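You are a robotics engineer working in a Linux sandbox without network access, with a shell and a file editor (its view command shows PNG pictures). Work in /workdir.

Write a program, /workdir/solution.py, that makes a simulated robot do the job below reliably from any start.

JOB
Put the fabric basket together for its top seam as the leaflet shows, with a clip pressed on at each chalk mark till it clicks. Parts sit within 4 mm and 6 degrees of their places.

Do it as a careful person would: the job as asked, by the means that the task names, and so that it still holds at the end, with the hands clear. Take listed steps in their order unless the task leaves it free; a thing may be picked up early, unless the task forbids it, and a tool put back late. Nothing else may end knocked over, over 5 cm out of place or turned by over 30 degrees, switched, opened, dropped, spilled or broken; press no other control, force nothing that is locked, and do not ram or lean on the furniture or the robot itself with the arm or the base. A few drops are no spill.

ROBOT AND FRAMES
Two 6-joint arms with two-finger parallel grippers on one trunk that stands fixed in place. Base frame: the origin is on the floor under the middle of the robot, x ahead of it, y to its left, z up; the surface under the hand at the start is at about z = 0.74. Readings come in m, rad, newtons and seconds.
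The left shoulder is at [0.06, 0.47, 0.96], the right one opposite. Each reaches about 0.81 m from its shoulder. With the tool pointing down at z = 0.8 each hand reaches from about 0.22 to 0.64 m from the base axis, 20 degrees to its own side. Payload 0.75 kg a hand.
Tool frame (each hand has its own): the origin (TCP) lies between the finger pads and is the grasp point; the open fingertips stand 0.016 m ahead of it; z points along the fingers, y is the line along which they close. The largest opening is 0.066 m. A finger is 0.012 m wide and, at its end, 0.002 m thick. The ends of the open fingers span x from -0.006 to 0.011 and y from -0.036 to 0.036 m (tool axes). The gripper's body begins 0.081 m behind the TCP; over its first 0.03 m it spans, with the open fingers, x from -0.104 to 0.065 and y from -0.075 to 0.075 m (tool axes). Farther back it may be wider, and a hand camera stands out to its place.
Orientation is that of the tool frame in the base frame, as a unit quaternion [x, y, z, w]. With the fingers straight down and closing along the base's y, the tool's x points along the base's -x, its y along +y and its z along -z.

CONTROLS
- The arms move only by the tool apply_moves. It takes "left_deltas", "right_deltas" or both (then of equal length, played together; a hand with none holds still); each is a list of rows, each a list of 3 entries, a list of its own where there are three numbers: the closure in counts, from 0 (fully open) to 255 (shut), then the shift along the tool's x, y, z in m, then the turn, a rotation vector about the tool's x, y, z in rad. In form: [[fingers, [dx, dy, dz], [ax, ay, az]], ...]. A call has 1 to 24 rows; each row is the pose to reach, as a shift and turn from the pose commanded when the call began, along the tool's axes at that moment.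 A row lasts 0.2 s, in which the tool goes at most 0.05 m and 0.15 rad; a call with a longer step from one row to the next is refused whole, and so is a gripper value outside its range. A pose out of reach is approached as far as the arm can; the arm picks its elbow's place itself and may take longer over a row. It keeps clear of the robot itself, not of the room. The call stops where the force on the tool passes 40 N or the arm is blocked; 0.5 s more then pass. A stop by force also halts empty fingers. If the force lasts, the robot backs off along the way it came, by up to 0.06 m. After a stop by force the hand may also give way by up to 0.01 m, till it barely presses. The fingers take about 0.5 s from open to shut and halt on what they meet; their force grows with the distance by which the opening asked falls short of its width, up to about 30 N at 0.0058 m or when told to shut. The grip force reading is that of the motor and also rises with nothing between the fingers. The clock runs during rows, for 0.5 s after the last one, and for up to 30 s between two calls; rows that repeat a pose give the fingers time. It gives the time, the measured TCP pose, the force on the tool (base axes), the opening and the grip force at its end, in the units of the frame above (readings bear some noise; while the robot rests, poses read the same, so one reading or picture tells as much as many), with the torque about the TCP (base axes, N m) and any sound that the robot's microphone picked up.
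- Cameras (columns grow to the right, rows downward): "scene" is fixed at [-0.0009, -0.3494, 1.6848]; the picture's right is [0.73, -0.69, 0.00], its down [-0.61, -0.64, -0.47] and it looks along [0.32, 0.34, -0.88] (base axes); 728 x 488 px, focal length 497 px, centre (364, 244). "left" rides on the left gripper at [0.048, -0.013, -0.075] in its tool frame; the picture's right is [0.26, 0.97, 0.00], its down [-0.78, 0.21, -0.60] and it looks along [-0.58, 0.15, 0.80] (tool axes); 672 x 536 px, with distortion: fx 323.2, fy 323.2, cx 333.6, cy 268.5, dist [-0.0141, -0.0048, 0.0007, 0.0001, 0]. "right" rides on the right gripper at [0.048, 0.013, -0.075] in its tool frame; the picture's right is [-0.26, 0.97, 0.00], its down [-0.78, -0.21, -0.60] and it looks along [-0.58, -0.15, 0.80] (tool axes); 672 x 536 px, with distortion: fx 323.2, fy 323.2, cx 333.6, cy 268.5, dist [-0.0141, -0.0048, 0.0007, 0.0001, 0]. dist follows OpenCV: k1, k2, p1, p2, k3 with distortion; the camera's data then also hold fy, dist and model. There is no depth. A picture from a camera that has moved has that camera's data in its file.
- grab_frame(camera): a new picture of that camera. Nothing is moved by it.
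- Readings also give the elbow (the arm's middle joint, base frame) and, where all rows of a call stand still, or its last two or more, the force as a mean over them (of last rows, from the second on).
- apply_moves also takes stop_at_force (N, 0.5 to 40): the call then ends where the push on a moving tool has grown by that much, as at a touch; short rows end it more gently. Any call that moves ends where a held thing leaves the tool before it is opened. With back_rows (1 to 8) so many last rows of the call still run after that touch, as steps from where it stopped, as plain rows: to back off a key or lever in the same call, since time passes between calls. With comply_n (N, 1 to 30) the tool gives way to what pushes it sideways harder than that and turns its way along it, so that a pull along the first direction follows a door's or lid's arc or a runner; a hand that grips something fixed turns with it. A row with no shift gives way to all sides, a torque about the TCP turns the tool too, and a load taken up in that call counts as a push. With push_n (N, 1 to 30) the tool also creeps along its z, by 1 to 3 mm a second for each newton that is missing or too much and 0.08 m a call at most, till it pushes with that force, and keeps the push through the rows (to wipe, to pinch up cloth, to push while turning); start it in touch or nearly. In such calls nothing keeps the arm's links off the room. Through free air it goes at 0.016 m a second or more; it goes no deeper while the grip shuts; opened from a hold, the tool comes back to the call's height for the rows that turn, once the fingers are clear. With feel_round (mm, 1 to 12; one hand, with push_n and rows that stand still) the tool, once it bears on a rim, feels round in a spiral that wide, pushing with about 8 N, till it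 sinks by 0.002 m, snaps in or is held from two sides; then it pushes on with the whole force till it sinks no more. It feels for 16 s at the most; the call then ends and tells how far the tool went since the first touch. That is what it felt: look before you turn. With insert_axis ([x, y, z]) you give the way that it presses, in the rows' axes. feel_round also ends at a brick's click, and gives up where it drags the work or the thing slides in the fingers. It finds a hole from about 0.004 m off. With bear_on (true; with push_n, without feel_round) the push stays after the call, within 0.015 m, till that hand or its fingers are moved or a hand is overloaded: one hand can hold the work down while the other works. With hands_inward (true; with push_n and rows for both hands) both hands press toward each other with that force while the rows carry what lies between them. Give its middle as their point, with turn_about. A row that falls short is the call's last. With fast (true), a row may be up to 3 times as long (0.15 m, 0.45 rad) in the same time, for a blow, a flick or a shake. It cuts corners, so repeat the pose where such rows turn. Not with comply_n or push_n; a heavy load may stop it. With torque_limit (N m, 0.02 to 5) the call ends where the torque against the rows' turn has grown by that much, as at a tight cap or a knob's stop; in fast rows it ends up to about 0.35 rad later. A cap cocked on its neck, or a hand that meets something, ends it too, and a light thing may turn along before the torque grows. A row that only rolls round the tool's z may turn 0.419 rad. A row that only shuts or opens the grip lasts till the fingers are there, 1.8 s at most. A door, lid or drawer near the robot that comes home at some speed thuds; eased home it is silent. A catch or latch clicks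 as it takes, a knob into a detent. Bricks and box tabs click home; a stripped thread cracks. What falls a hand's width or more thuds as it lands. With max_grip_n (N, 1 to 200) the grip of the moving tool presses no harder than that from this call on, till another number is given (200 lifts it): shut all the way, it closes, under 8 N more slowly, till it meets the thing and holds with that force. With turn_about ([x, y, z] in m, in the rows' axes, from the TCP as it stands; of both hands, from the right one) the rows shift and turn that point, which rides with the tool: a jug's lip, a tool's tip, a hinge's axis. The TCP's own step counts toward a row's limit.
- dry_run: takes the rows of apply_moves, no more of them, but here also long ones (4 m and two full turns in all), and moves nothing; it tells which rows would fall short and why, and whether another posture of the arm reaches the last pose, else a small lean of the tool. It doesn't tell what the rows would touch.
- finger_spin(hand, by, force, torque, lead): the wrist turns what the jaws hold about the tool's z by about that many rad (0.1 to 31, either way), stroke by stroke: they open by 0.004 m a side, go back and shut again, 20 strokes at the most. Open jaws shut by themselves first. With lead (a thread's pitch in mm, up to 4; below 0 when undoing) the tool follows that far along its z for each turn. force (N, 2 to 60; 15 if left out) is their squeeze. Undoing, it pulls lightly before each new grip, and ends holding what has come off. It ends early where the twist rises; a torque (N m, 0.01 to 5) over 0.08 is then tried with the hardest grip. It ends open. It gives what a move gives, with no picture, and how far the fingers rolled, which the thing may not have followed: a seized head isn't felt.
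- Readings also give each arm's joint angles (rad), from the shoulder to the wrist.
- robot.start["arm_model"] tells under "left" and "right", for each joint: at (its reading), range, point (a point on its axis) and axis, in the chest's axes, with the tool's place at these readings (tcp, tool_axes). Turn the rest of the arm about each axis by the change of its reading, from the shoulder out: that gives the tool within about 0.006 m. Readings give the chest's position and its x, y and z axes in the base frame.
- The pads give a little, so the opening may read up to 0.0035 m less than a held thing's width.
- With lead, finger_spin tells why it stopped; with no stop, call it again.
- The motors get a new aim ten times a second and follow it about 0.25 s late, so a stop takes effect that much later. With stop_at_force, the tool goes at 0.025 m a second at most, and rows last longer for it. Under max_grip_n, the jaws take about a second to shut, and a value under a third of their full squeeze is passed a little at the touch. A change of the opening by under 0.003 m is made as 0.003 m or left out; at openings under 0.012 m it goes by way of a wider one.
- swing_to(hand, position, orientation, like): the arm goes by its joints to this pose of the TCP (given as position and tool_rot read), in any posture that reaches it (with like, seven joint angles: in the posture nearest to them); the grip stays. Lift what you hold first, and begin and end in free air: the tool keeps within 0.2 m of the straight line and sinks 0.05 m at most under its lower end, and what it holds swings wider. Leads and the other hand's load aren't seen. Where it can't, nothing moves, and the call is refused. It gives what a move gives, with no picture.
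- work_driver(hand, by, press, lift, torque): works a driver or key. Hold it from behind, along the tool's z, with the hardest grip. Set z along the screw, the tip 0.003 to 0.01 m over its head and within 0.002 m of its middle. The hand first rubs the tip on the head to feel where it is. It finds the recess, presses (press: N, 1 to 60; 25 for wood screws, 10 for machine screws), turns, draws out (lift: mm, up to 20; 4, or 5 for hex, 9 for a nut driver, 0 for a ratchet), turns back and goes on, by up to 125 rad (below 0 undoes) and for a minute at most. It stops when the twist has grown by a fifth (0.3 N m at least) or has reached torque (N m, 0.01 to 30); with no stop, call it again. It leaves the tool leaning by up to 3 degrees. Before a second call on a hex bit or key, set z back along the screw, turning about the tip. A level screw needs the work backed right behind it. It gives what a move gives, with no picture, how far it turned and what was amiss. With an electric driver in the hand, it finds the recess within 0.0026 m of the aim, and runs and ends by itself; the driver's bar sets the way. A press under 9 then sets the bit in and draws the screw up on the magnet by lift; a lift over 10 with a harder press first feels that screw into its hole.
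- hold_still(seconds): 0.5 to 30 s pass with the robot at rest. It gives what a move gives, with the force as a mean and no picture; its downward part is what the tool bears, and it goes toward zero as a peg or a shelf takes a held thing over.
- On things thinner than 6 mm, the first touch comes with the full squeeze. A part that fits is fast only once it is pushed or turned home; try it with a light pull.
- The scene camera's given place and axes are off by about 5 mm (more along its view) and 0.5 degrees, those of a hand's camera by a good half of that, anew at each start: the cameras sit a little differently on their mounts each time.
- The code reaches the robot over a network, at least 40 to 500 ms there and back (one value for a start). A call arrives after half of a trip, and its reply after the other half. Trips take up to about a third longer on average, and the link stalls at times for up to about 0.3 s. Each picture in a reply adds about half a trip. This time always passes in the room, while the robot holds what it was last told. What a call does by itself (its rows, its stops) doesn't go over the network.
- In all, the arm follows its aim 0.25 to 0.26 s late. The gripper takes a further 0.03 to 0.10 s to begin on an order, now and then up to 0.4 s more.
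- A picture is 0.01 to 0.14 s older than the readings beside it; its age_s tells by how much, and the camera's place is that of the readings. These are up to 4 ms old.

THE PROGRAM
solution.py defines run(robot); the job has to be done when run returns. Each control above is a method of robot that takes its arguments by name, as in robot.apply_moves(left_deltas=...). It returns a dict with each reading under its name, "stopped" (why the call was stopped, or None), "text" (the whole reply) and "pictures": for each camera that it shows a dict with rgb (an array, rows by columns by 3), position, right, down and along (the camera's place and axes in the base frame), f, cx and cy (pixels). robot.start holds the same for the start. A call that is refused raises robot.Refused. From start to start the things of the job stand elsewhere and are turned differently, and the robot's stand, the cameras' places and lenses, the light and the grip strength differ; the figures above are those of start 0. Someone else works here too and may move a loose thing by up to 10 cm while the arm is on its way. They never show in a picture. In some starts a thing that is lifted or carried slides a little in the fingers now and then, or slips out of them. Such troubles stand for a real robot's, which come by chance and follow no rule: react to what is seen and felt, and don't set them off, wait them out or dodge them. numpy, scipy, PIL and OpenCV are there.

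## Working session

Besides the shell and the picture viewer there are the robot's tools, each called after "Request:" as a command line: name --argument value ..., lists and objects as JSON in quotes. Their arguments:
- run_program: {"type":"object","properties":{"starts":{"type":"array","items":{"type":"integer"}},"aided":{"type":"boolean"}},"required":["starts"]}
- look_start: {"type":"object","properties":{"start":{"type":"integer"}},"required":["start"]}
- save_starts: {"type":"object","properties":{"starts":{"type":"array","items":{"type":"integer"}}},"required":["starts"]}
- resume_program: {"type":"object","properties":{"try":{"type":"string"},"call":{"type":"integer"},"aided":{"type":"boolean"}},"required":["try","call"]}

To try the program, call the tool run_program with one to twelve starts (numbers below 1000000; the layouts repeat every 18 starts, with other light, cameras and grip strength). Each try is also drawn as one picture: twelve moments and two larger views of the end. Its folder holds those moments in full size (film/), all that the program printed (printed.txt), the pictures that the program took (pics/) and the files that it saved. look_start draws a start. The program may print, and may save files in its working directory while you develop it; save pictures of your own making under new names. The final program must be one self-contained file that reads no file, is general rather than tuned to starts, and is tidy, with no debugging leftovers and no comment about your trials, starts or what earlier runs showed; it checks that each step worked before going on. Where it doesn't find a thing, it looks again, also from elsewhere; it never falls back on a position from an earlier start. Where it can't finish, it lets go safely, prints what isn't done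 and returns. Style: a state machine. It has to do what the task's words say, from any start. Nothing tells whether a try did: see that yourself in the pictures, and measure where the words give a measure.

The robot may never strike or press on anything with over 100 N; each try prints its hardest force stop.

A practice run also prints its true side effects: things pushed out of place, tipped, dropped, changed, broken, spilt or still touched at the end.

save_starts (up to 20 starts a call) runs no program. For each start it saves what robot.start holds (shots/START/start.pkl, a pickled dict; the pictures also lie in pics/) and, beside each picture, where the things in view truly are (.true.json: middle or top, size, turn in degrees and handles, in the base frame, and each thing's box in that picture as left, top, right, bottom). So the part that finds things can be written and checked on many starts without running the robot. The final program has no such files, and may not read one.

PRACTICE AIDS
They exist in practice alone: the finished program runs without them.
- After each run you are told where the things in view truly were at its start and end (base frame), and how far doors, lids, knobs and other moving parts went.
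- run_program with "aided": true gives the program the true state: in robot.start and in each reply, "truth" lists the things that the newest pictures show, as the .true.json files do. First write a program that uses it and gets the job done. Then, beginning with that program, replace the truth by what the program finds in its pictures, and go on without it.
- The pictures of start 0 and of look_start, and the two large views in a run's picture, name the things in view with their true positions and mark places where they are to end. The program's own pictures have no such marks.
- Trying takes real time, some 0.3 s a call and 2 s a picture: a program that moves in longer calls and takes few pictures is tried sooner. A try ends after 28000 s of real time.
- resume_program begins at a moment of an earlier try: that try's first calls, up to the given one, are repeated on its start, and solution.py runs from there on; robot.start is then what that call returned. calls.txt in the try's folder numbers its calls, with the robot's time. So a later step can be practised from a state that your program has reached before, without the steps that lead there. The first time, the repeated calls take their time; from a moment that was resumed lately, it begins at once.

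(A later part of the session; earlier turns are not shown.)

```bash
cd /workdir && ls && wc -l src/*.py dev/*.py && cat src/a_geom.py src/b_vision.py
```

```text
dev
pics
runs
shots
solution.py
src
start0
v
    83 src/a_geom.py
   387 src/b_vision.py
   102 src/c_models.py
   102 src/d_hand.py
   255 src/e_arm.py
   102 src/f_clips.py
   691 src/g_job.py
    13 dev/a1.py
    61 dev/base0.py
    91 dev/lib.py
    15 dev/mk.py
    19 dev/mont.py
    12 dev/t1.py
    12 dev/t10.py
     7 dev/t11.py
     9 dev/t12.py
    10 dev/t13.py
    15 dev/t14.py
     9 dev/t15.py
    17 dev/t16.py
    15 dev/t2.py
    14 dev/t20.py
     9 dev/t21.py
    17 dev/t22.py
     5 dev/t23.py
     8 dev/t24.py
    23 dev/t25.py
    18 dev/t26.py
     9 dev/t27.py
    29 dev/t3.py
     7 dev/t30.py
    16 dev/t31.py
    12 dev/t32.py
    11 dev/t33.py
    16 dev/t34.py
    23 dev/t35.py
    21 dev/t36.py
    10 dev/t37.py
    65 dev/t4.py
    17 dev/t5.py
    14 dev/t6.py
    29 dev/t7.py
    39 dev/t8.py
    32 dev/t9.py
    17 dev/tri.py
    26 dev/x1.py
    39 dev/x2.py
    38 dev/x3.py
    12 dev/x4.py
    16 dev/x5.py
    55 dev/x6.py
    60 dev/x7.py
    65 dev/xlib.py
    13 dev/zoom.py
  2812 total
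from functools import lru_cache

import numpy as np
import cv2
from scipy.optimize import least_squares
from scipy.spatial.transform import Rotation

rad = np.radians
DOWN = np.diag([-1.0, 1.0, -1.0])
UP = np.array([0.0, 0.0, 1.0])


# ---------------------------------------------------------------- geometry

def turn(vector):
    return cv2.Rodrigues(np.asarray(vector, float))[0]


def turn_of(R):
    return Rotation.from_matrix(R).as_rotvec()


def rx(a):
    return turn([a, 0, 0])


def ry(a):
    return turn([0, a, 0])


def rz(a):
    return turn([0, 0, a])


def unit(v):
    return v / (np.linalg.norm(v, axis=-1, keepdims=True) + 1e-12)


def wrap(a, period=2 * np.pi):
    return (a + period / 2) % period - period / 2


class Pose:
    """A rigid placement: position p and rotation R."""

    def __init__(self, p=(0, 0, 0), R=None):
        self.p = np.array(p, float)
        self.R = np.eye(3) if R is None else np.array(R, float)

    def __mul__(self, other):
        return Pose(self.p + self.R @ other.p, self.R @ other.R)

    def __call__(self, points):
        return np.asarray(points, float) @ self.R.T + self.p

    def inv(self):
        return Pose(-self.R.T @ self.p, self.R.T)

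    def shifted(self, *d):
        return Pose(self.p + np.ravel(d), self.R)

    def turned(self, R, about):
        """Turned by R, given in the outer axes, about an outer point."""
        return Pose(about + R @ (self.p - about), R @ self.R)

    def toward(self, other, share):
        return Pose(self.p + share * (other.p - self.p),
                    self.R @ turn(share * turn_of(self.R.T @ other.R)))

    def apart(self, other):
        return np.linalg.norm(self.p - other.p), np.linalg.norm(turn_of(self.R.T @ other.R))

    @property
    def yaw(self):
        return np.arctan2(self.R[1, 0], self.R[0, 0])

    @property
    def tilt(self):
        return np.arccos(np.clip(self.R[2, 2], -1, 1))


def flat(x, y, z, yaw=0.0):
    return Pose([x, y, z], rz(yaw))


# ---------------------------------------------------------------- pictures

def ramp(x, low, high):
    return np.clip((x - low) / (high - low), 0, 1)


class Shot:
    """A picture with its camera model and soft colour classes."""

    def __init__(self, picture, camera=None, balance=(1, 1, 1)):
        self.rgb = picture['rgb'] * np.array(balance, np.float32)
        self.h, self.w = self.rgb.shape[:2]
        u, _, v = np.linalg.svd(np.column_stack([picture[k] for k in ('right', 'down', 'along')]))
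        self.read = Pose(picture['position'], u @ v)
        self.camera = camera or self.read
        self.f = np.array([picture['f'], picture.get('fy', picture['f'])])
        self.c = np.array([picture['cx'], picture['cy']]) - 0.5
        self.dist = np.array(picture.get('dist', np.zeros(5)), float)
        self.free = np.ones((self.h, self.w), np.float32)
        self.maps = {}

    def distort(self, x):
        k1, k2, p1, p2, k3 = self.dist
        a, b = x[..., 0], x[..., 1]
        r2 = np.minimum(a * a + b * b, 4.0)
        k = 1 + r2 * (k1 + r2 * (k2 + r2 * k3))
        return np.stack([a * k + 2 * p1 * a * b + p2 * (r2 + 2 * a * a),
                         b * k + p1 * (r2 + 2 * b * b) + 2 * p2 * a * b], -1)

    def project(self, points):
        x = (points - self.camera.p) @ self.camera.R
        return self.distort(x[..., :2] / np.maximum(x[..., 2:], 1e-3)) * self.f + self.c

    def rays(self, pixels):
        seen = (np.asarray(pixels, float) - self.c) / self.f
        x = seen.copy()
        for _ in range(4):
            x += seen - self.distort(x)
        return unit(np.concatenate([x, np.ones_like(x[..., :1])], -1) @ self.camera.R.T)

    def on_level(self, pixels, z):
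        d = self.rays(pixels)
        return self.camera.p + d * (z - self.camera.p[2]) / np.minimum(d[..., 2:], -1e-3)

    def sample(self, image, pixels):
        at = np.asarray(pixels, np.float32)
        rows = at.reshape(-1, at.shape[-2] if at.ndim > 2 else 1, 2)
        got = cv2.remap(image, rows, None, cv2.INTER_LINEAR, borderMode=cv2.BORDER_CONSTANT)
        return got.reshape(at.shape[:-1] + image.shape[2:])

    def colour(self, name):
        if name not in self.maps:
            r, g, b = cv2.split(cv2.GaussianBlur(self.rgb, (0, 0), 0.7))
            top = np.maximum(np.maximum(r, g), b) + 8
            if name == 'red':
                m = ramp((r - g) / top, 0.16, 0.3) * ramp((g - b) / np.maximum(r - b, 1), 0.5, 0.3)
            elif name == 'deep red':
                m = self.colour('red') * ramp((r - g) / top, 0.15, 0.45)
            elif name == 'green':
                m = ramp((g - r) / top, 0.02, 0.2) * ramp((g - b) / top, 0.06, 0.17)
            elif name == 'stripes':
                level = np.log(r + 15)
                slope = np.hypot(cv2.Sobel(level, -1, 1, 0), cv2.Sobel(level, -1, 0, 1))
                busy = cv2.medianBlur(np.clip(400 * slope, 0, 255).astype(np.uint8), 11)
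                m = ramp(busy, 32.0, 70.0) * ramp(cv2.GaussianBlur((r - b) / top, (0, 0), 2), 0.27, 0.17)
            elif name == 'felt':
                m = ramp((r - b) / top, 0.2, 0.05) * ramp(g / np.percentile(g[self.free > 0], 70), 0.85, 0.65)
            elif name == 'cool':
                m = ramp((r - g) / top, 0.4, 0.0)
            elif name == 'warm':
                m = ramp((r - b) / top, 0.0, 0.4)
            elif name == 'grey':
                m = ramp((top - 8 - np.minimum(np.minimum(r, g), b)) / top, 0.35, 0.12)
            elif name == 'light':
                m = np.log(g + 12) / 1.2
            self.maps[name] = m.astype(np.float32)
        return self.maps[name]


CORNERS = np.array([[x, y, z] for x in (-0.5, 0.5) for y in (-0.5, 0.5) for z in (0, 1)])
BOX_EDGES = np.array([(a, b) for a in range(8) for b in range(a) if a ^ b in (1, 2, 4)])


class Model:
    """A rigid thing made of blocks (given in mm), with the outline samples that a camera may see of it."""

    def __init__(self, spacing=4.0):
        self.spacing = spacing
        self.blocks, self.rows = [], []

    def block(self, low, high, kind, rounding=0.0, outline='xyz', margin=0.0, spacing=None, place=Pose()):
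        low, high, r = np.minimum(low, high), np.maximum(low, high), rounding
        self.blocks.append((place((low + high) / 2) / 1000, (high - low) / 2000, place.R, kind))
        for axis in ['xyz'.index(a) for a in outline]:
            i, j = (axis + 1) % 3, (axis + 2) % 3
            for si in (-1, 1):
                for sj in (-1, 1):
                    a = np.zeros(3)
                    a[i] = high[i] - r if si > 0 else low[i] + r
                    a[j] = high[j] - r if sj > 0 else low[j] + r
                    b = a.copy()
                    a[axis], b[axis] = low[axis] + r + margin, high[axis] - r - margin
                    self.edge(place(a), place(b), si * place.R[:, i], sj * place.R[:, j], r, kind, spacing)
        return self

    def edge(self, a, b, n1, n2, r, kind, spacing=None):
        """An edge between faces with the normals n1 and n2, rounded with radius r about a-b."""
        a, b = np.array(a, float), np.array(b, float)
        n = max(1, int(round(np.linalg.norm(b - a) / (spacing or self.spacing))))
        for s in (np.arange(n) + 0.5) / n:
            self.rows.append(((a + s * (b - a)) / 1000, unit(b - a), n1, n2, r / 1000, kind))

    def done(self):
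        self.P, self.T, self.N1, self.N2, self.r, self.of = (np.array(c) for c in zip(*self.rows))
        self.middle, self.half, self.axes, self.kind = (np.array(c) for c in zip(*self.blocks))
        self.corners = self.middle[:, None] + ((2 * CORNERS - [0, 0, 1]) * self.half[:, None]) @ self.axes.transpose(0, 2, 1)
        self.bounds = np.array([self.corners.min((0, 1)), self.corners.max((0, 1))])
        return self

    def hit(self, origin, d):
        """Distance to, and kind of, the first block along each ray."""
        start = np.einsum('bi,bij->bj', origin - self.middle, self.axes)
        way = (d @ self.axes).transpose(1, 0, 2)
        inv = 1 / np.where(np.abs(way) < 1e-9, 1e-9, way)
        t1, t2 = (-self.half - start) * inv, (self.half - start) * inv
        near, far = np.minimum(t1, t2).max(2), np.maximum(t1, t2).min(2)
        near = np.where((near < far) & (near > 0), near, np.inf)
        first = near.argmin(1)
        depth = near[np.arange(len(d)), first]
        return depth, np.where(np.isfinite(depth), self.kind[first], '')

    def depth_in(self, points):
        """How deep each point lies in the model; outside, minus its distance."""
        d = np.abs(((points[None] - self.middle[:, None]) @ self.axes)) - self.half[:, None]
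        return -(np.linalg.norm(np.maximum(d, 0), axis=2) + np.minimum(d.max(2), 0)).min(0)


# What tells the inner side of an outline from its outer side: a colour class and its sign.
CONTRAST = {('red', ''): ('red', 1), ('red', 'cloth'): ('cool', -1), ('red', 'gap'): ('light', 1),
            ('chalk', 'red'): ('cool', 1), ('cloth', ''): (None, 0), ('cloth', 'red'): ('cool', 1),
            ('cloth', 'gap'): ('light', 1), ('tab', 'red'): ('cool', 1), ('green', ''): ('green', 1),
            ('card', ''): (None, 0), ('card', 'red'): ('cool', 1), ('card', 'wood'): ('warm', -1),
            ('card', 'gap'): ('light', 1), ('card', 'felt'): ('light', 1),
            ('strap', ''): ('cool', -1), ('strap', 'red'): (None, 0), ('strap', 'wood'): ('red', 1),
            ('wood', 'felt'): ('warm', 1), ('felt', 'wood'): ('warm', -1)}


def outline(shot, model, pose, others=()):
    """The visible outline samples: model points, picture places, outward normals, contrasts."""
    eye = pose.inv()(shot.camera.p)
    view = unit(model.P - eye)
    rim = (view * model.N1).sum(1) * (view * model.N2).sum(1) < 0
    T, r, of = model.T[rim], model.r[rim], model.of[rim]
    out = unit(np.cross(T, view[rim]))
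    out *= np.sign((out * (model.N1 + model.N2)[rim]).sum(1))[:, None]
    P = model.P[rim] + r[:, None] * out
    if len(P) == 0:
        return P, P[:, :2], P[:, :2], []
    at = shot.project(pose(P))
    along = shot.project(pose(P + 0.001 * T)) - at
    normal = unit(along[:, ::-1] * [1, -1])
    normal *= np.sign((normal * (shot.project(pose(P + 0.001 * out)) - at)).sum(1))[:, None]
    depth = np.linalg.norm(P - eye, axis=1)
    keep = (shot.sample(shot.free, at) > 0.99) & (np.linalg.norm(along, axis=1) > 0.05 / depth)
    keep &= (pose(P) - shot.camera.p) @ shot.camera.R[:, 2] > 0.02
    P, of, at, normal, depth, out, r = (x[keep] for x in (P, of, at, normal, depth, out, r))
    sides = []
    for offset in (-0.0003 + 0 * r, 0.0004 + 0.42 * r + 0.002 * depth):
        rays = unit(pose(P + offset[:, None] * out) - shot.camera.p)
        best, kind = np.full(len(P), np.inf), np.full(len(P), '', 'U8')
        for thing, place in ((model, pose),) + tuple(others):
            t, k = thing.hit(place.inv()(shot.camera.p), rays @ place.R)
            kind, best = np.where(t < best, k, kind), np.minimum(t, best)
        sides.append((best, kind))
    (near, inner), (beside, outer) = sides
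    rules = [CONTRAST.get((a, b), CONTRAST.get((a, '')) if a != b else None) for a, b in zip(of, outer)]
    keep = (inner == of) & (near > depth - 0.02) & (beside > depth - 0.004)
    keep &= np.array([x is not None for x in rules], bool)
    return P[keep], at[keep], normal[keep], [x for x, k in zip(rules, keep) if k]


def edge_scores(shot, at, normal, rules, reach):
    """Along each sample's normal, in half pixels: the offsets, how well an edge fits there, and the colours."""
    s = np.arange(-reach - 3, reach + 3.25, 0.5)
    tangent = normal[:, ::-1] * [1, -1]
    lines = [at[:, None] + s[None, :, None] * normal[:, None] + k * tangent[:, None] for k in (-1, 0, 1)]
    rgb = sum(shot.sample(shot.rgb, x) for x in lines) / 3
    a, b = rgb[:, 5:-7], rgb[:, 7:-5]
    change = np.linalg.norm(b - a, axis=2) / (0.5 * (a + b).max(2) + 25)
    score = np.tanh(4 * change) + 0.3 * np.minimum(change, 1)
    for name in {r[0] for r in rules} - {None}:
        rows = np.array([r[0] == name for r in rules])
        sign = np.array([r[1] for r in rules])[rows, None]
        m = sum(shot.sample(shot.colour(name), x[rows]) for x in lines) / 3
        drop = sign * (m[:, 2:-10] + m[:, 4:-8] - m[:, 8:-4] - m[:, 10:-2]) / 2
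        score[rows] = score[rows] * 0.6 * ramp(drop, -0.15, 0.3) + 0.5 * ramp(drop, 0, 0.9)
    return s[6:-6], score * (shot.sample(shot.free, lines[1])[:, 6:-6] > 0.99), rgb


def find_edges(shot, at, normal, rules, reach):
    """For each sample, the offset of the best edge along its normal, and how clear that edge is."""
    s, score, rgb = edge_scores(shot, at, normal, rules, reach)
    best = (score * np.exp(-0.5 * (s / (1.2 * reach)) ** 2)).argmax(1)
    rows = np.arange(len(at))
    clear = score[rows, best] * (best > 0) * (best < len(s) - 1)
    window = rgb[rows[:, None], best[:, None] + np.arange(13)]
    across = unit(window[:, 9:12].mean(1) - window[:, 1:4].mean(1))
    slope = np.maximum((np.diff(window, axis=1) * across[:, None]).sum(2), 0) ** 2 + 1e-6
    place = (np.arange(12) - 5.5) / 2
    offset = np.zeros(len(at))
    for _ in range(3):
        weight = slope * np.exp(-0.5 * ((place - offset[:, None]) / 1.3) ** 2)
        offset = (weight * place).sum(1) / weight.sum(1)
    return s[best] + offset, clear


def best_shift(s, score, J, middle, spread):
    """The small move that puts the most samples on edges at once, by a narrowing random search."""
    chance = np.random.default_rng(0)
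    cover = np.linalg.inv(J.T @ J / len(J) / (0.4 * s[-1]) ** 2 + np.diag(spread ** -2))
    x, rows = np.zeros(6), np.arange(len(J))
    for _ in range(9):
        tries = x + chance.standard_normal((500, 6)) @ np.linalg.cholesky(cover).T
        tries[0] = x
        blur = np.clip(0.35 * np.sqrt(((J @ cover) * J).sum(1).mean()), 0.5, 4)
        wide = cv2.dilate(score, np.ones((1, 2 * int(blur) + 1)))
        soft = np.pad(cv2.GaussianBlur(wide, (0, 1), blur, sigmaY=0.1), ((0, 0), (1, 1)))
        cells = np.clip(np.round(2 * (tries @ J.T - s[0])).astype(int) + 1, 0, len(s) + 1)
        merit = 0.6 * soft[rows, cells].sum(1) - 0.5 * (((tries - middle) / spread) ** 2).sum(1)
        elite = tries[np.argsort(-merit)[:20]]
        x = 0.5 * (elite[0] + elite.mean(0))
        cover = 0.2 * cover + 0.8 * (elite - x).T @ (elite - x) / len(elite)
    return x


class Fit:
    """A fitted pose, with the share and number of the outline samples that lie on edges."""

    def __init__(self, pose, share=0.0, count=0):
        self.pose, self.share, self.count = pose, share, count


def fit_outline(shot, model, pose, spread, reaches=(14, 6), others=(), anchor=None, pivot=(0, 0, 0)):
    """Moves a model until its outline lies on the picture's edges.

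    spread: how far it may plausibly lie from the anchor, along (m) and about (rad) its own axes at the pivot.
    reaches: the widths (pixels) of the searches before the fine fit.
    """
    centre, spread = Pose(pivot), np.array(spread, float)
    anchor = (anchor or pose) * centre
    result = Fit(pose)

    def slopes():
        now = shot.project(pose(P))
        ways = list(np.eye(3)) + [np.cross(e, P - centre.p) for e in np.eye(3)]
        off = (pose * centre).inv() * anchor
        return now, np.stack([((shot.project(pose(P + 1e-5 * d)) - now) * normal).sum(1) / 1e-5 for d in ways], 1), \
            np.r_[off.p, turn_of(off.R)]

    for stage, reach in enumerate(tuple(reaches) + (2.5, 2)):
        P, at, normal, rules = outline(shot, model, pose, others)
        if len(P) < 8:
            return Fit(pose)
        if stage < len(reaches):
            s, score, _ = edge_scores(shot, at, normal, rules, reach)
            x = best_shift(s, score.astype(np.float32), *slopes()[1:], spread)
            pose = pose * centre * Pose(x[:3], turn(x[3:])) * centre.inv()
            continue
        offset, clear = find_edges(shot, at, normal, rules, reach)
        goal = at + offset[:, None] * normal
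        trust = ramp(clear, 0.1, 0.5)
        for width in (2.0, 1.3, 0.9, 0.7):
            now, J, middle = slopes()
            miss = ((goal - now) * normal).sum(1)
            weight = trust / (1 + (miss / width) ** 2) ** 2 / (0.5 + width) ** 2
            x = np.linalg.solve(J.T @ (J * weight[:, None]) + np.diag(spread ** -2),
                                J.T @ (weight * miss) + middle / spread ** 2)
            pose = pose * centre * Pose(x[:3], turn(x[3:])) * centre.inv()
        good = (np.abs(miss) < 1.2) & (trust > 0.3)
        result = Fit(pose, good.mean(), int(good.sum()))
        result.debug = (now, goal, good, P, miss, normal)  #D
    return result


def box_sums(shot, images, size, places, level):
    """Sums of quarter-size images over the silhouettes of an upright box at many places (x, y, yaw), in m2."""
    c = CORNERS * size
    cos, sin = np.cos(places[:, 2:]), np.sin(places[:, 2:])
    corners = np.stack([places[:, :1] + cos * c[:, 0] - sin * c[:, 1], places[:, 1:2] + sin * c[:, 0] + cos * c[:, 1],
                        level + c[:, 2] + 0 * cos], -1)
    depth = (corners - shot.camera.p) @ shot.camera.R[:, 2]
    at = (shot.project(corners) / 4).astype(np.float32)
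    h, w = images[0].shape
    top, bottom = np.clip(at[..., 1].min(1), 0, h - 0.01), np.clip(at[..., 1].max(1), 0, h - 0.01)
    rows = top[:, None] + (bottom - top)[:, None] * np.linspace(0.04, 0.96, 12, dtype=np.float32)
    a, b = at[:, BOX_EDGES[:, 0], None], at[:, BOX_EDGES[:, 1], None]
    t = (rows[:, None] - a[..., 1]) / (b[..., 1] - a[..., 1] + 1e-4)
    x, crossed = a[..., 0] + t * (b[..., 0] - a[..., 0]), (t >= 0) & (t <= 1)
    left = np.clip(np.where(crossed, x, w).min(1), 0, w).round().astype(int)
    right = np.maximum(np.clip(np.where(crossed, x, 0).max(1), 0, w).round().astype(int), left)
    scale = (bottom - top) * (4 * depth.mean(1) / shot.f[0]) ** 2 * (depth.min(1) > 0.03)
    totals = [np.pad(image.cumsum(1), ((0, 0), (1, 0))) for image in images]
    return [(total[rows.astype(int), right] - total[rows.astype(int), left]).mean(1) * scale for total in totals]


def search_box(shots, colour, size, level, around, reach, count=3):
    """The likeliest places of an upright box of some colour, within reach of a point."""
    size, halo = np.array(size), np.array([0.04, 0.04, 0.03])
    images = [[cv2.resize(m, None, fx=0.25, fy=0.25, interpolation=cv2.INTER_AREA)
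               for m in (shot.colour(colour) * shot.free, shot.free)] for shot in shots]

    def merit(places):
        total = 0
        for shot, pair in zip(shots, images):
            inside, area = box_sums(shot, pair, size, places, level)
            wide, = box_sums(shot, pair[:1], size + halo, places, level - 0.015)
            total = total + inside - 0.4 * area - 0.5 * (wide - inside)
        return total

    def grid(xs, yaws):
        return np.stack(np.meshgrid(xs, xs, yaws), -1).reshape(-1, 3)

    places = grid(np.arange(-reach, reach + 0.01, 0.025), rad(np.arange(0, 180, 22.5))) + [around[0], around[1], 0]
    merits, found = merit(places), []
    for _ in range(count):
        best = places[merits.argmax()]
        merits[(np.hypot(*(places - best)[:, :2].T) < 0.06) & (np.abs(wrap(places[:, 2] - best[2], np.pi)) < 0.6)] = -1
        for step in (0.008, 0.003):
            near = best + grid(np.arange(-2, 3) * step, np.arange(-2, 3) * step * 15)
            best = near[merit(near).argmax()]
        found.append(flat(best[0], best[1], level, best[2]))
    return found


class Patch:
    """The part of a picture around a point, as evidence for a green thing: 1 for, -1 against, 0 where it may be hidden."""

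    def __init__(self, shot, point, per_mm, others=()):
        self.shot, self.point, self.half = shot, point, int(50 * per_mm)
        self.reach = int(27 * per_mm)
        distance = np.linalg.norm(point - shot.camera.p)
        self.step = shot.f[0] / ((point - shot.camera.p) @ shot.camera.R[:, 2]) / 1000 / per_mm
        self.centre = shot.project(point)
        cells = np.arange(-self.half, self.half + 1)
        at = self.centre + self.step * np.stack(np.meshgrid(cells, cells), -1)
        self.green, seen = shot.sample(shot.colour('green'), at), shot.sample(shot.free, at)
        rays = shot.rays(at[::3, ::3])
        for model, pose in others:
            depth, _ = model.hit(pose.inv()(shot.camera.p), rays.reshape(-1, 3) @ pose.R)
            level = shot.camera.p[2] + depth * rays[..., 2].ravel()
            hidden = ((depth < distance + 0.004) & (level > point[2] - 0.012)).reshape(rays.shape[:2])
            seen = seen * (1 - cv2.resize(cv2.dilate(hidden.astype(np.float32), np.ones((2, 2))), seen.shape))
        self.evidence = (self.green - (1 - self.green) * seen).astype(np.float32)
        self.area = per_mm ** -2

    def silhouette(self, model, pose, half):
        mask = np.zeros((2 * half + 1,) * 2, np.uint8)
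        for at in (self.shot.project(pose(model.corners)) - self.centre) / self.step + half:
            cv2.fillConvexPoly(mask, cv2.convexHull(np.round(8 * at).astype(np.int32)), 1, cv2.LINE_8, 3)
        return mask.astype(np.float32)

    def scores(self, model, poses, shifts, slack):
        """The evidence (mm2) inside the silhouette, for each pose and each shift of it; slack is in cells."""
        at = (self.shot.project(self.point + shifts) - self.centre) / self.step + self.half - self.reach
        sums = (cv2.matchTemplate(self.evidence, self.silhouette(model, pose, self.reach), cv2.TM_CCORR) for pose in poses)
        return self.area * np.array([self.shot.sample(cv2.dilate(s, np.ones((2 * slack + 1,) * 2)), at) for s in sums])

    def overlap(self, model, pose):
        """The share of the silhouette and of the green just around it on which both agree."""
        mask = self.silhouette(model, pose, self.half)
        near = cv2.dilate(mask, np.ones((self.reach // 3,) * 2))
        both = (mask * self.green).sum()
        return both / ((mask * np.abs(self.evidence)).sum() + ((near - mask) * self.green).sum() + 30 / self.area)


def best_match(patches, model, poses, shifts, slack=0, bonus=0.0):
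    """The pose, shifted, whose silhouettes agree best with all patches, and its number."""
    scores = sum(patch.scores(model, poses, shifts, slack) for patch in patches) + bonus
    i, j = np.unravel_index(scores.argmax(), scores.shape)
    return poses[i].shifted(shifts[j]), i


def lattice(reach, step, a=(1, 0, 0), b=(0, 1, 0)):
    s = np.arange(-reach, reach + step / 2, step)
    return (s[:, None, None] * a + s[None, :, None] * b).reshape(-1, 3)
```

```bash
cd /workdir && cat src/c_models.py src/d_hand.py
```

```text
# ---------------------------------------------------------------- the parts (mm, origin under the middle)

TABLE, BOARD, RAIL, MAT, RIM = 0.74, 0.748, 0.753, 0.748, 0.1
MARKS = (-63, -21, 21, 63)
CLIP_RAILS, SLOTS = (-108, -48), (12, 66, 116)


def add_shell(m):
    m.block((-94, -69, 0), (94, 69, 4), 'red', outline='')
    for s in (-1, 1):
        m.block((-92, s * 70, 0.4), (92, s * 67, 100), 'red', 1.4, 'x', 5)
        m.block((s * 95, -67, 0.4), (s * 92, 67, 100), 'red', 1.4, 'y', 5)
        for x in MARKS:
            m.block((x - 1.35, s * 70.4, 72), (x + 1.35, s * 66.6, 100.4), 'chalk', spacing=3)
        for t in (-1, 1):
            m.edge((s * 88.7, t * 63.7, 6), (s * 88.7, t * 63.7, 94), (s, 0, 0), (0, t, 0), 6.3, 'red')
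    return m


def add_lining(m, z=0, ribs='xyz'):
    m.block((-87, -62, z), (87, 62, z + 3), 'cloth', outline='')
    for s in (-1, 1):
        m.block((-87, s * 63.5, z), (87, s * 61, z + 96), 'cloth', 1.1, 'x', 9)
        m.block((s * 88.5, -62, z), (s * 86, 62, z + 96), 'cloth', 1.1, 'y', 9)
        for t in (-1, 1):
            m.block((s * 86.5, t * 63.5, z + 5), (s * 78.5, t * 66.5, z + 94), 'cloth', 1, ribs)
            m.block((s * 88.5, t * 61.5, z + 5), (s * 91.5, t * 53.5, z + 94), 'cloth', 1, ribs)
    return m


def add_pad(m):
    m.block((-83.5, -58.5, 0), (83.5, 58.5, 4), 'red', 1.5, 'xy', 3)
    return m.block((-13, -2, 4), (13, 2, 34), 'tab', 1, spacing=2)


def basket_model(padded):
    m = add_lining(add_shell(Model()), 4, 'xy')
    for s in (-1, 1):
        m.block((-92, s * 67, 4), (92, s * 63.5, 94), 'gap', outline='')
        m.block((s * 92, -67, 4), (s * 88.5, 67, 94), 'gap', outline='')
    if padded:
        m.block((-83.5, -58.5, 7), (83.5, 58.5, 11), 'red', outline='')
    return m.done()


def rack_model():
    m = Model(8).block((-142.5, -142.5, 0), (142.5, 142.5, 7.9), 'wood', outline='')
    m.block((-140.3, -140.3, 7.9), (140.3, 140.3, 8), 'felt', outline='xy', margin=3)
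    for x in CLIP_RAILS:
        m.block((x - 4.2, -119.5, 8), (x + 4.2, 119.5, 32), 'wood', 0.6, 'xyz', 1.5)
    for x in SLOTS:
        for s in (-1, 1):
            m.block((x + s * 1.7, -140, 8), (x + s * 9, 140, 30), 'wood', 0.6, 'y', 2)
    return m.done()


def card_model(length, height):
    return Model(2.5).block((-length / 2, -1, 0), (length / 2, 1, height), 'card', 0.2, margin=0.5).done()


def handle_model(ro=52, ri=32, zo=50.5, zi=53):
    m = Model(2.5)
    for s in (-1, 1):
        m.block((s * ri, -1, 0), (s * ro, 1, zo), 'strap', 0.2, 'z', 0.5)
        for t in (-1, 1):
            m.edge((s * (ri + 1), t * 0.8, 0.2), (s * (ro - 1), t * 0.8, 0.2), (0, t, 0), (0, 0, -1), 0.2, 'strap')
    for a in rad(np.arange(-85, 90, 10)):
        m.block((-0.088 * ro, -1, ri), (0.088 * ro, 1, ro), 'strap', 0.2, 'x', 1.5, 3.5, Pose([0, 0, zo], ry(a)))
    return m.done()


def clip_model(L=7, H=33, hw=6, lo=8, li=5.5, lz=19, sz=21, nz=24.5):
    m = Model(1.5).block((-L, -hw, lz), (L, hw, H), 'green', 0.1).block((-L, -lo + 1, lz), (L, lo - 1, (sz + nz) / 2), 'green', 0.1, 'z')
    for s in (-1, 1):
        m.block((-L, s * li, 3), (L, s * lo, sz), 'green', 0.1, 'xz')
        m.block((-L, s * (li + 1.2), 0), (L, s * lo, 3), 'green', 0.1)
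    return m.done()


SHELL, LINING, PAD = add_shell(Model()).done(), add_lining(Model()).done(), add_pad(Model()).done()
LINED, BASKET = basket_model(False), basket_model(True)
RACK, CLIP, HANDLE = rack_model(), clip_model(), handle_model()
LONG_CARD, SHORT_CARD = card_model(154, 92), card_model(104, 58)


def obstacle(*blocks):
    m = Model().block(*blocks[0], 'solid', outline='z', spacing=1000)
    for low, high in blocks[1:]:
        m.block(low, high, 'solid', outline='')
    return m.done()


WALLS = [((-95, s * 61, 0), (95, s * 71, 100)) for s in (-1, 1)] + [((s * 86, -70, 0), (s * 95, 70, 100)) for s in (-1, 1)]
BASKET_BULK = obstacle(((-95, -70, 0), (95, 70, 11)), ((-15, -4, 0), (15, 4, 42)), *WALLS)
HANDLE_BULK = obstacle(((-52, -3, 0), (52, 3, 82)), ((-38, -3, 0), (38, 3, 104)))
CLIP_BULK, SPOT_BULK = obstacle(((-7, -8, 0), (7, 8, 33))), obstacle(((-14, -14, 0), (14, 14, 43)))
SHELL_BULK, MAT_BULK = obstacle(*WALLS), obstacle(((-260, -180, 0), (260, 180, 110)))
HAND_BULK = obstacle(((-106, -76, -230), (66, 76, 16)))
SIDE_WALL = obstacle(((-600, -700, 0), (600, -432, 800)))
STREWN_BULK = obstacle(((-200, -190, 0), (0, 230, 46)))


# ---------------------------------------------------------------- the hand as its camera sees it

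def camera_mount(side):
    s = 1 if side == 'right' else -1
    u, _, v = np.linalg.svd(np.array([[-0.2565 * s, 0.9665, 0.001], [-0.7763, -0.206 * s, -0.5957],
                                      [-0.5759, -0.153 * s, 0.803]]).T)
    return Pose([0.0483, 0.0127 * s, -0.0748], u @ v)


# A finger in mm of the tool frame, y counted outward from its pad: hulls, then three straight edges.
FINGER_HULLS = (
    [(9, 0, 14), (-2, 0, 14), (9, 1.5, 14), (-2, 1.5, 14), (14.5, 12, -14), (14, 1, -14), (-22, 4, -48), (-22, 20, -48),
     (14, 2, -48), (14, 24, -48)],
    [(x, y, z) for x, z, low, high in ((14.5, -16, 1, 12), (22, -42, 4, 24), (27.5, -48, 5, 27), (28, -54, 5, 27),
                                       (20, -64, 3, 27), (-24, -64, 3, 27)) for y in (low, high)],
    [(x, y, z) for x, z in ((19, -58), (19, -70), (-30, -58), (-30, -70)) for y in (-2, 34)])
FINGER_EDGES = (((6.5, 0, 13.6), (0.5, -0.15, 13.3), 5), ((-3.4, 0.4, 9), (-16.3, 3.8, -30), 20),
                ((9.6, 1.1, 10), (14, 10.3, -11), 20))


def hide_fingers(shot, tool, gap, margin=5):
    mask = np.zeros((shot.h, shot.w), np.uint8)
    for s in (-1, 1):
        for hull in FINGER_HULLS:
            at = shot.project(tool(np.array(hull) * [1, s, 1] / 1000 + [0, s * gap / 2, 0]))
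            cv2.fillConvexPoly(mask, cv2.convexHull(np.round(at).astype(np.int32)), 1)
    mask = cv2.dilate(mask, cv2.getStructuringElement(cv2.MORPH_ELLIPSE, (2 * margin + 1,) * 2))
    mask[:2] = mask[-2:] = mask[:, :2] = mask[:, -2:] = 1
    shot.free = (1 - mask).astype(np.float32)


def white_balance(picture, side):
    """The gains that give the open fingers their usual grey."""
    shot = Shot(picture, camera_mount(side))
    hide_fingers(shot, Pose(), 0.066, 0)
    grey = np.median(shot.rgb[cv2.erode(1 - shot.free, np.ones((15, 15))) > 0.5], 0) + 1
    return np.clip(np.array([1.06, 1, 0.97]) * grey[1] / grey, 0.85, 1.15) ** 0.8


def find_mount(picture, side, gap):
    """Where the camera sits on the hand, from the edges of the open fingers. Gives pose and share."""
    shot, nominal = Shot(picture), camera_mount(side)
    P, T, inner = [], [], []
    for s in (-1, 1):
        for a, b, n in FINGER_EDGES:
            line = np.linspace(a, b, n) * [1, s, 1] / 1000 + [0, s * gap / 2, 0]
            P.append(line)
            T.append(np.tile(line[-1] - line[0], (n, 1)))
            inner.append(np.tile([0.002, s * (gap / 2 + 0.003), -0.005], (n, 1)))
    P, T, inner = np.vstack(P), np.vstack(T), np.vstack(inner)
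    spread = np.array([0.002, 0.002, 0.003, 0.007, 0.007, 0.007])
    x = np.zeros(6)

    def seen(x, points=P):
        shot.camera = Pose(nominal.p + x[:3], turn(x[3:]) @ nominal.R)
        return shot.project(points)

    for reach in (22, 14, 8, 4, 2):
        at = seen(x)
        normal = unit((seen(x, P + 0.01 * T) - at)[:, ::-1] * [1, -1])
        normal *= np.sign(((at - seen(x, inner)) * normal).sum(1))[:, None]
        offset, clear = find_edges(shot, at, normal, [('light', -1)] * len(P), reach)
        goal = at + offset[:, None] * normal
        for width in np.geomspace(reach, max(0.2 * reach, 0.7), 5):
            miss = ((goal - seen(x)) * normal).sum(1)
            J = np.stack([((seen(x + 1e-6 * e) - seen(x)) * normal).sum(1) / 1e-6 for e in np.eye(6)], 1)
            weight = ramp(clear, 0.05, 0.3) / (1 + (miss / width) ** 2) / (1 + width) ** 2
            x = x + np.linalg.solve(J.T @ (J * weight[:, None]) + np.diag(spread ** -2),
                                    J.T @ (weight * miss) - x / spread ** 2)
    seen(x)
    return shot.camera, np.mean((np.abs(miss) < 1.5) & (clear > 0.1))


@lru_cache
def hand_points(gap):
    """Points on the hand's surface (tool frame), and the room that each of them needs."""
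    sections = np.array([(16, -3, 9, 0, 2), (-14, -11, 15, 0, 12), (-48, -22, 28, 3, 27), (-78, -22, 22, 0, 32)])
    points = []
    for z in (16, 12, 8, 3, -3, -10, -20, -30, -40, -50, -64):
        _, x0, x1, y0, y1 = (np.interp(-z, -sections[:, 0], column) for column in sections.T)
        points += [(x, s * (500 * gap + y), z) for x in np.linspace(x0, x1, 4) for y in (y0, y1) for s in (-1, 1)]
    for low, high in (((-22, -76, -102), (22, 76, -78)), ((40, -28, -92), (66, 28, -68)),
                      ((-106, -30, -140), (-48, 30, -88)), ((-32, -34, -215), (32, 34, -102))):
        box = np.stack(np.meshgrid(*(np.linspace(a, b, int((b - a) / 16) + 2) for a, b in zip(low, high))), -1).reshape(-1, 3)
        points += list(box[((box == low) | (box == high)).any(1)])
    points = np.array(points) / 1000
    return points, np.interp(-points[:, 2], (-0.016, 0.08), (0.0005, 0.006))


def clearance(pose, gap, obstacles, carried=np.zeros((0, 3))):
    """How much room (m) the hand has to spare at a pose, with the points that it carries."""
    points, need = hand_points(gap)
    points, need = pose(np.vstack([points, carried])), np.r_[need, np.zeros(len(carried))]
    room = points[:, 2] - TABLE
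    for model, place in obstacles:
        local = place.inv()(points)
        near = (np.abs(local - model.bounds.mean(0)) < np.ptp(model.bounds, axis=0) / 2 + 0.03).all(1)
        if near.any():
            room[near] = np.minimum(room[near], -model.depth_in(local[near]))
    return min(0.024, (room - need).min())
```

```bash
cd /workdir && cat src/e_arm.py
```

```text
# ---------------------------------------------------------------- the arms

SHOULDER = {'left': np.array([0.06, 0.47, 0.96]), 'right': np.array([0.06, -0.47, 0.96])}
FLANGE = np.array([[0, 0, 1], [0, 1, 0], [-1, 0, 0.0]])
UPPER, ELBOW_OFFSET, FOREARM, HAND = 0.3, 0.0596, 0.3, 0.1997
LIMITS = np.array([[-2.9, 2.9], [-1.7, 1.15], [0.55, 3.0], [-2.0, 2.0], [0.3, 2.12], [-2.96, 2.96]])
STICKING = np.array([0.0026, 0.0102, 0.0078, 0.004, 0.0037, 0.003])  # rad that an aim must lead a joint to move it
STIFFNESS = np.array([300, 300, 300, 100, 100, 100])  # N m / rad
OPEN = 0.066


def joints_for(side, pose):
    """The six joint angles for a tool pose; a pose too far away gives a stretched elbow."""
    w = pose.p - HAND * pose.R[:, 2] - SHOULDER[side]
    swing, r = np.arctan2(w[1], w[0]), np.hypot(w[0], w[1])
    link, kink = np.hypot(ELBOW_OFFSET, UPPER), np.arctan2(ELBOW_OFFSET, UPPER)
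    bend = np.arccos(np.clip((w @ w - link ** 2 - FOREARM ** 2) / (2 * link * FOREARM), -1, 1))
    lift = np.arctan2(r, w[2]) - np.arctan2(FOREARM * np.sin(bend), link + FOREARM * np.cos(bend)) - kink
    M = (rz(swing) @ ry(lift + bend + kink - np.pi / 2)).T @ pose.R @ FLANGE.T
    return np.array([swing, lift, bend + kink, np.arctan2(M[1, 0], -M[2, 0]),
                     np.arccos(np.clip(M[0, 0], -1, 1)), np.arctan2(M[0, 1], M[0, 2])])


def pose_at(side, q):
    upper, fore = rz(q[0]) @ ry(q[1]), rz(q[0]) @ ry(q[1] + q[2] - np.pi / 2)
    R = fore @ rx(q[3]) @ ry(q[4]) @ rx(q[5]) @ FLANGE
    return Pose(SHOULDER[side] + upper @ [ELBOW_OFFSET, 0, UPPER] + FOREARM * fore[:, 0] + HAND * R[:, 2], R)


class Setback(Exception):
    """A step didn't work out."""


class Blocked(Setback):
    """A move was out of reach or was stopped on its way."""


class Arm:
    """One arm. Poses are true ones: the joints' offsets are learned from what its camera sees."""

    def __init__(self, robot, side, scene):
        self.robot, self.side, self.scene = robot, side, scene
        self.offset = np.zeros(6)
        self.mount = camera_mount(side)
        self.mounts, self.sightings = [], []
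        self.grip, self.load, self.held = 0, None, None
        self.take(robot.start)
        self.restart()
        self.balance = white_balance(robot.start['pictures'][side], side)
        self.learn_mount(robot.start['pictures'][side])

    def take(self, reply):
        read = Pose(reply[self.side + '_position'], Rotation.from_quat(reply[self.side + '_tool_rot']).as_matrix())
        self.q = joints_for(self.side, read)
        self.gap = reply[self.side + '_finger_gap']
        self.force = np.array(reply[self.side + '_wrist_force'])
        self.heard = str(reply.get('heard', ''))

    def restart(self):
        """Takes the measured joints as the commanded ones."""
        self.want, self.aim = self.q.copy(), self.q.copy()
        self.way, self.bias, self.biases = np.zeros(6), np.zeros(6), []

    @property
    def now(self):
        return pose_at(self.side, self.q + self.offset)

    @property
    def goal(self):
        return pose_at(self.side, self.want + self.offset)

    def joints(self, pose):
        return joints_for(self.side, pose) - self.offset

    def leeway(self, *poses):
        """How far (rad) the joints stay inside their working range at the poses; negative out of reach."""
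        q = np.array([self.joints(pose) for pose in poses])
        return min((q - LIMITS[:, 0]).min(), (LIMITS[:, 1] - q).min())

    def room(self, pose, obstacles):
        """The room to spare around the hand and its load."""
        carried = self.held(self.load.P[::len(self.load.P) // 150 + 1]) if self.load else np.zeros((0, 3))
        return clearance(pose, round(self.gap, 3), obstacles, carried)

    # ------------------------------------------------------------ moving

    def aims_for(self, path):
        """The aims that make the joints follow a path: each leads its joint by the friction's share."""
        aims = []
        for q in path:
            self.way = np.clip(self.way + (q - self.want) / 0.001, -1, 1)
            self.want = q
            aims.append(q + self.bias + STICKING * self.way)
        return aims

    def send(self, aims, **options):
        """Plays joint aims, one a row; steps that are too long for a row are split."""
        path, last = [], self.aim
        for q in aims:
            far, angle = pose_at(self.side, last).apart(pose_at(self.side, q))
            n = int(max(far / 0.045, angle / 0.135, np.abs(q - last).max() / 0.2)) + 1
            path += [last + (q - last) * (i + 1) / n for i in range(n)]
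            last = q
        for first in range(0, len(path), 24):
            part = path[first:first + 24]
            back = pose_at(self.side, self.aim).inv()
            steps = [back * pose_at(self.side, q) for q in part]
            rows = [[self.grip, s.p.tolist(), turn_of(s.R).tolist()] for s in steps]
            reply = self.robot.apply_moves(**{self.side + '_deltas': rows}, **options)
            self.take(reply)
            DEV.setdefault('moves', []).append((DEV['robot'].n, self.side, np.array([self.aim] + part), self.q, self.force, self.grip, self.want))  #D
            self.aim = part[-1]
            if reply['stopped']:
                self.restart()
                raise Blocked(reply['stopped'])

    def straight(self, start, pose, step):
        if self.leeway(pose) < min(-0.05, self.leeway(start)):
            raise Blocked('out of reach')
        far, angle = start.apart(pose)
        n = int(max(far, 0.25 * angle) / step) + 1
        return [self.joints(start.toward(pose, (i + 1) / n)) for i in range(n)]

    def line(self, *poses, step=0.02, **options):
        """Straight moves through the poses, with at most `step` metres a row."""
        path = sum((self.straight(a, b, step) for a, b in zip((self.goal,) + poses, poses)), [])
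        self.send(self.aims_for(path), **options)

    def raised(self, pose, height):
        """The pose at a height or above it, drawn toward the shoulder where reach demands it."""
        high = pose.shifted(0, 0, max(0, height - pose.p[2]))
        inward = unit((SHOULDER[self.side] - pose.p) * [1, 1, 0])
        need = min(0, self.leeway(pose))
        return max((high.shifted(inward * d) for d in np.arange(0, 0.2, 0.005)), key=lambda p: min(need, self.leeway(p)))

    def rise(self, by, step=0.008):
        self.line(self.raised(self.goal, self.goal.p[2] + by), step=step)

    def travel(self, pose, step=0.035):
        """Up to the lowest height that is free, across by the joints and down again."""
        start, obstacles = self.goal, self.scene.obstacles(self)
        for height in np.arange(min(start.p[2], pose.p[2]), 1.07, 0.015):
            ends = self.raised(start, height), self.raised(pose, height)
            a, b = self.joints(ends[0]), self.joints(ends[1])
            n = int(max(ends[0].apart(ends[1])[0], 0.27 * np.abs(a - b).max()) / step) + 1
            across = [a + (b - a) * i / n for i in range(n + 1)]
            if all(self.room(pose_at(self.side, q + self.offset), obstacles) > 0.015 for q in across):
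                break
        up, down = self.straight(start, ends[0], step), self.straight(ends[1], pose, step)
        aims = self.aims_for(up)
        if self.biases:
            self.bias = min(self.biases, key=lambda known: np.abs(known[0] - down[-1]) @ [2, 2, 2, 1, 1, 0.3])[1]
        self.send(aims + self.aims_for(across[1:] + down))

    def arrive(self, pose, point=(0, 0, 0), within=0.001, weights=np.diag([1, 1, 0.6]), rise=0.02, tries=3):
        """Comes down onto a pose by a short stroke, which friction lets repeat well, till `point` is on its place."""
        q, top = self.joints(pose), self.raised(pose, pose.p[2] + rise)
        onward = np.where(self.joints(pose.shifted(0, 0, -0.01)) - q > -0.0005, 1, -1)
        run_up = onward * np.array([0.005, 0.003, 0.005, 0.008, 0.006, 0.012])
        stroke = [self.joints(top.toward(pose, s)) - (1 - s) * run_up for s in (0, 0.25, 0.5, 0.7, 0.87, 1)]
        for _ in range(tries):
            self.send(self.aims_for(self.straight(self.goal, top, 0.02)[:-1] + stroke[:1] + stroke))
            now = self.now
            miss, twist = pose(point) - now(point), turn_of(pose.R @ now.R.T)
            log('      stroke', (weights @ miss) * 1000, twist * 1000)  #D
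            if np.linalg.norm(weights @ miss) < within and np.linalg.norm(twist) < 0.009:
                break
            twist *= ramp(np.linalg.norm(twist), 0.002, 0.008)
            self.bias = self.bias + 0.9 * (self.joints(pose.turned(turn(twist), pose(point)).shifted(miss)) - q)
        self.biases = [(q, self.bias)] + self.biases[:40]
        if np.linalg.norm(miss) > 0.006:
            self.bias, self.biases = np.zeros(6), []
            raise Blocked('something is in the way')

    def sink(self, *poses, step=0.002, **options):
        """Goes down through the poses; a setback if the load stays behind."""
        self.line(*poses, step=step, **options)
        log('      sink', (self.now.p - self.goal.p) * 1000, turn_of(self.now.R @ self.goal.R.T) * 1000, self.force)  #D
        if self.now.p[2] - self.goal.p[2] > 0.0025 and self.force[2] > 5.5:
            raise Blocked('it does not go in')

    def press(self, *newtons):
        """Pushes straight down with one force after the other, a row each."""
        drop = np.array([self.goal.p[2] - pose_at(self.side, self.want + self.offset + 1e-4 * e).p[2] for e in np.eye(6)])
        rest, = self.aims_for([self.want])
        self.send([rest + force * drop / 1e-4 / STIFFNESS for force in newtons])

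    def fingers(self, gap):
        grip = int(round(255 * (1 - gap / OPEN)))
        if gap > 0:
            self.load = self.held = None
        if grip != self.grip:
            self.grip = grip
            self.send([self.aim] * 2)

    @property
    def holding(self):
        return self.load is not None and self.gap > 0.0006

    # ------------------------------------------------------------ looking

    def look(self):
        picture = self.robot.grab_frame(camera=self.side)['pictures'][self.side]
        if self.gap > 0.064 and len(self.mounts) < 7:
            self.learn_mount(picture)
        shot = Shot(picture, self.now * self.mount, self.balance)
        shot.q = self.q
        hide_fingers(shot, self.now, self.gap)
        return shot

    def learn_mount(self, picture):
        mount, share = find_mount(picture, self.side, self.gap)
        if share > 0.5:
            nominal = camera_mount(self.side).R
            self.mounts.append(np.r_[mount.p, turn_of(mount.R @ nominal.T)])
            x = np.median(self.mounts, 0)
            self.mount = Pose(x[:3], turn(x[3:]) @ nominal)

    def learn(self, shot, pose, level, height, name):
        """Refits the joints' offsets to all sightings of upright things, which stood still under one name."""
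        seen = shot.camera.inv() * pose * Pose([0, 0, height])
        self.sightings.append((name, level + height, shot.q, seen))

        def misses(offset):
            groups = {}
            for key, z, q, seen in self.sightings:
                groups.setdefault(key, []).append((pose_at(self.side, q + offset) * self.mount * seen, z))
            out = [offset / 0.025]
            for group in groups.values():
                v = np.array([np.r_[T.p - [0, 0, z], T.R[:2, 2], wrap(T.yaw - group[0][0].yaw, np.pi)] for T, z in group])
                out.append(((v - np.median(v, 0) * [1, 1, 0, 0, 0, 1]) / [0.001, 0.001, 0.001, 0.007, 0.007, 0.004]).ravel())
            return np.concatenate(out)

        self.offset = least_squares(misses, self.offset, loss='soft_l1', x_scale=0.01, max_nfev=15).x
        shot.camera = pose_at(self.side, shot.q + self.offset) * self.mount
        return shot.camera * seen * Pose([0, 0, -height])

    def view(self, point, distance, yaw, slant):
        """The tool pose that shows a point in the free part of the picture, looking along yaw, slant from upright."""
        R = rz(yaw) @ ry(rad(25) - slant) @ DOWN
        sight = unit(self.mount.R @ [0, -0.2, 1])
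        return Pose(point - R @ (self.mount.p + distance * sight), R)

    def look_at(self, point, distance, swing=0.0, slant=25):
        """Looks at a point, swung (degrees) from the direction that the shoulder sees it in, as far as there is room."""
        outward, obstacles = np.arctan2(*(point - SHOULDER[self.side])[1::-1]), self.scene.obstacles(self)
        changes = [(a, b, c) for a in range(-180, 180, 20) for b in range(-25, 40, 5) for c in (1, 1.25, 1.6)]
        for a, b, c in sorted(changes, key=lambda x: np.hypot(x[0] / 2, x[1]) + 45 * (x[2] - 1)):
            pose = self.view(point, distance * c, outward + rad(swing + a), rad(slant + b))
            if self.leeway(pose, pose.shifted(0, 0, 0.02)) > 0.08 and self.room(pose, obstacles) > 0.018:
                self.travel(pose)
                return self.look()
        raise Blocked('there is no place to look from')
```

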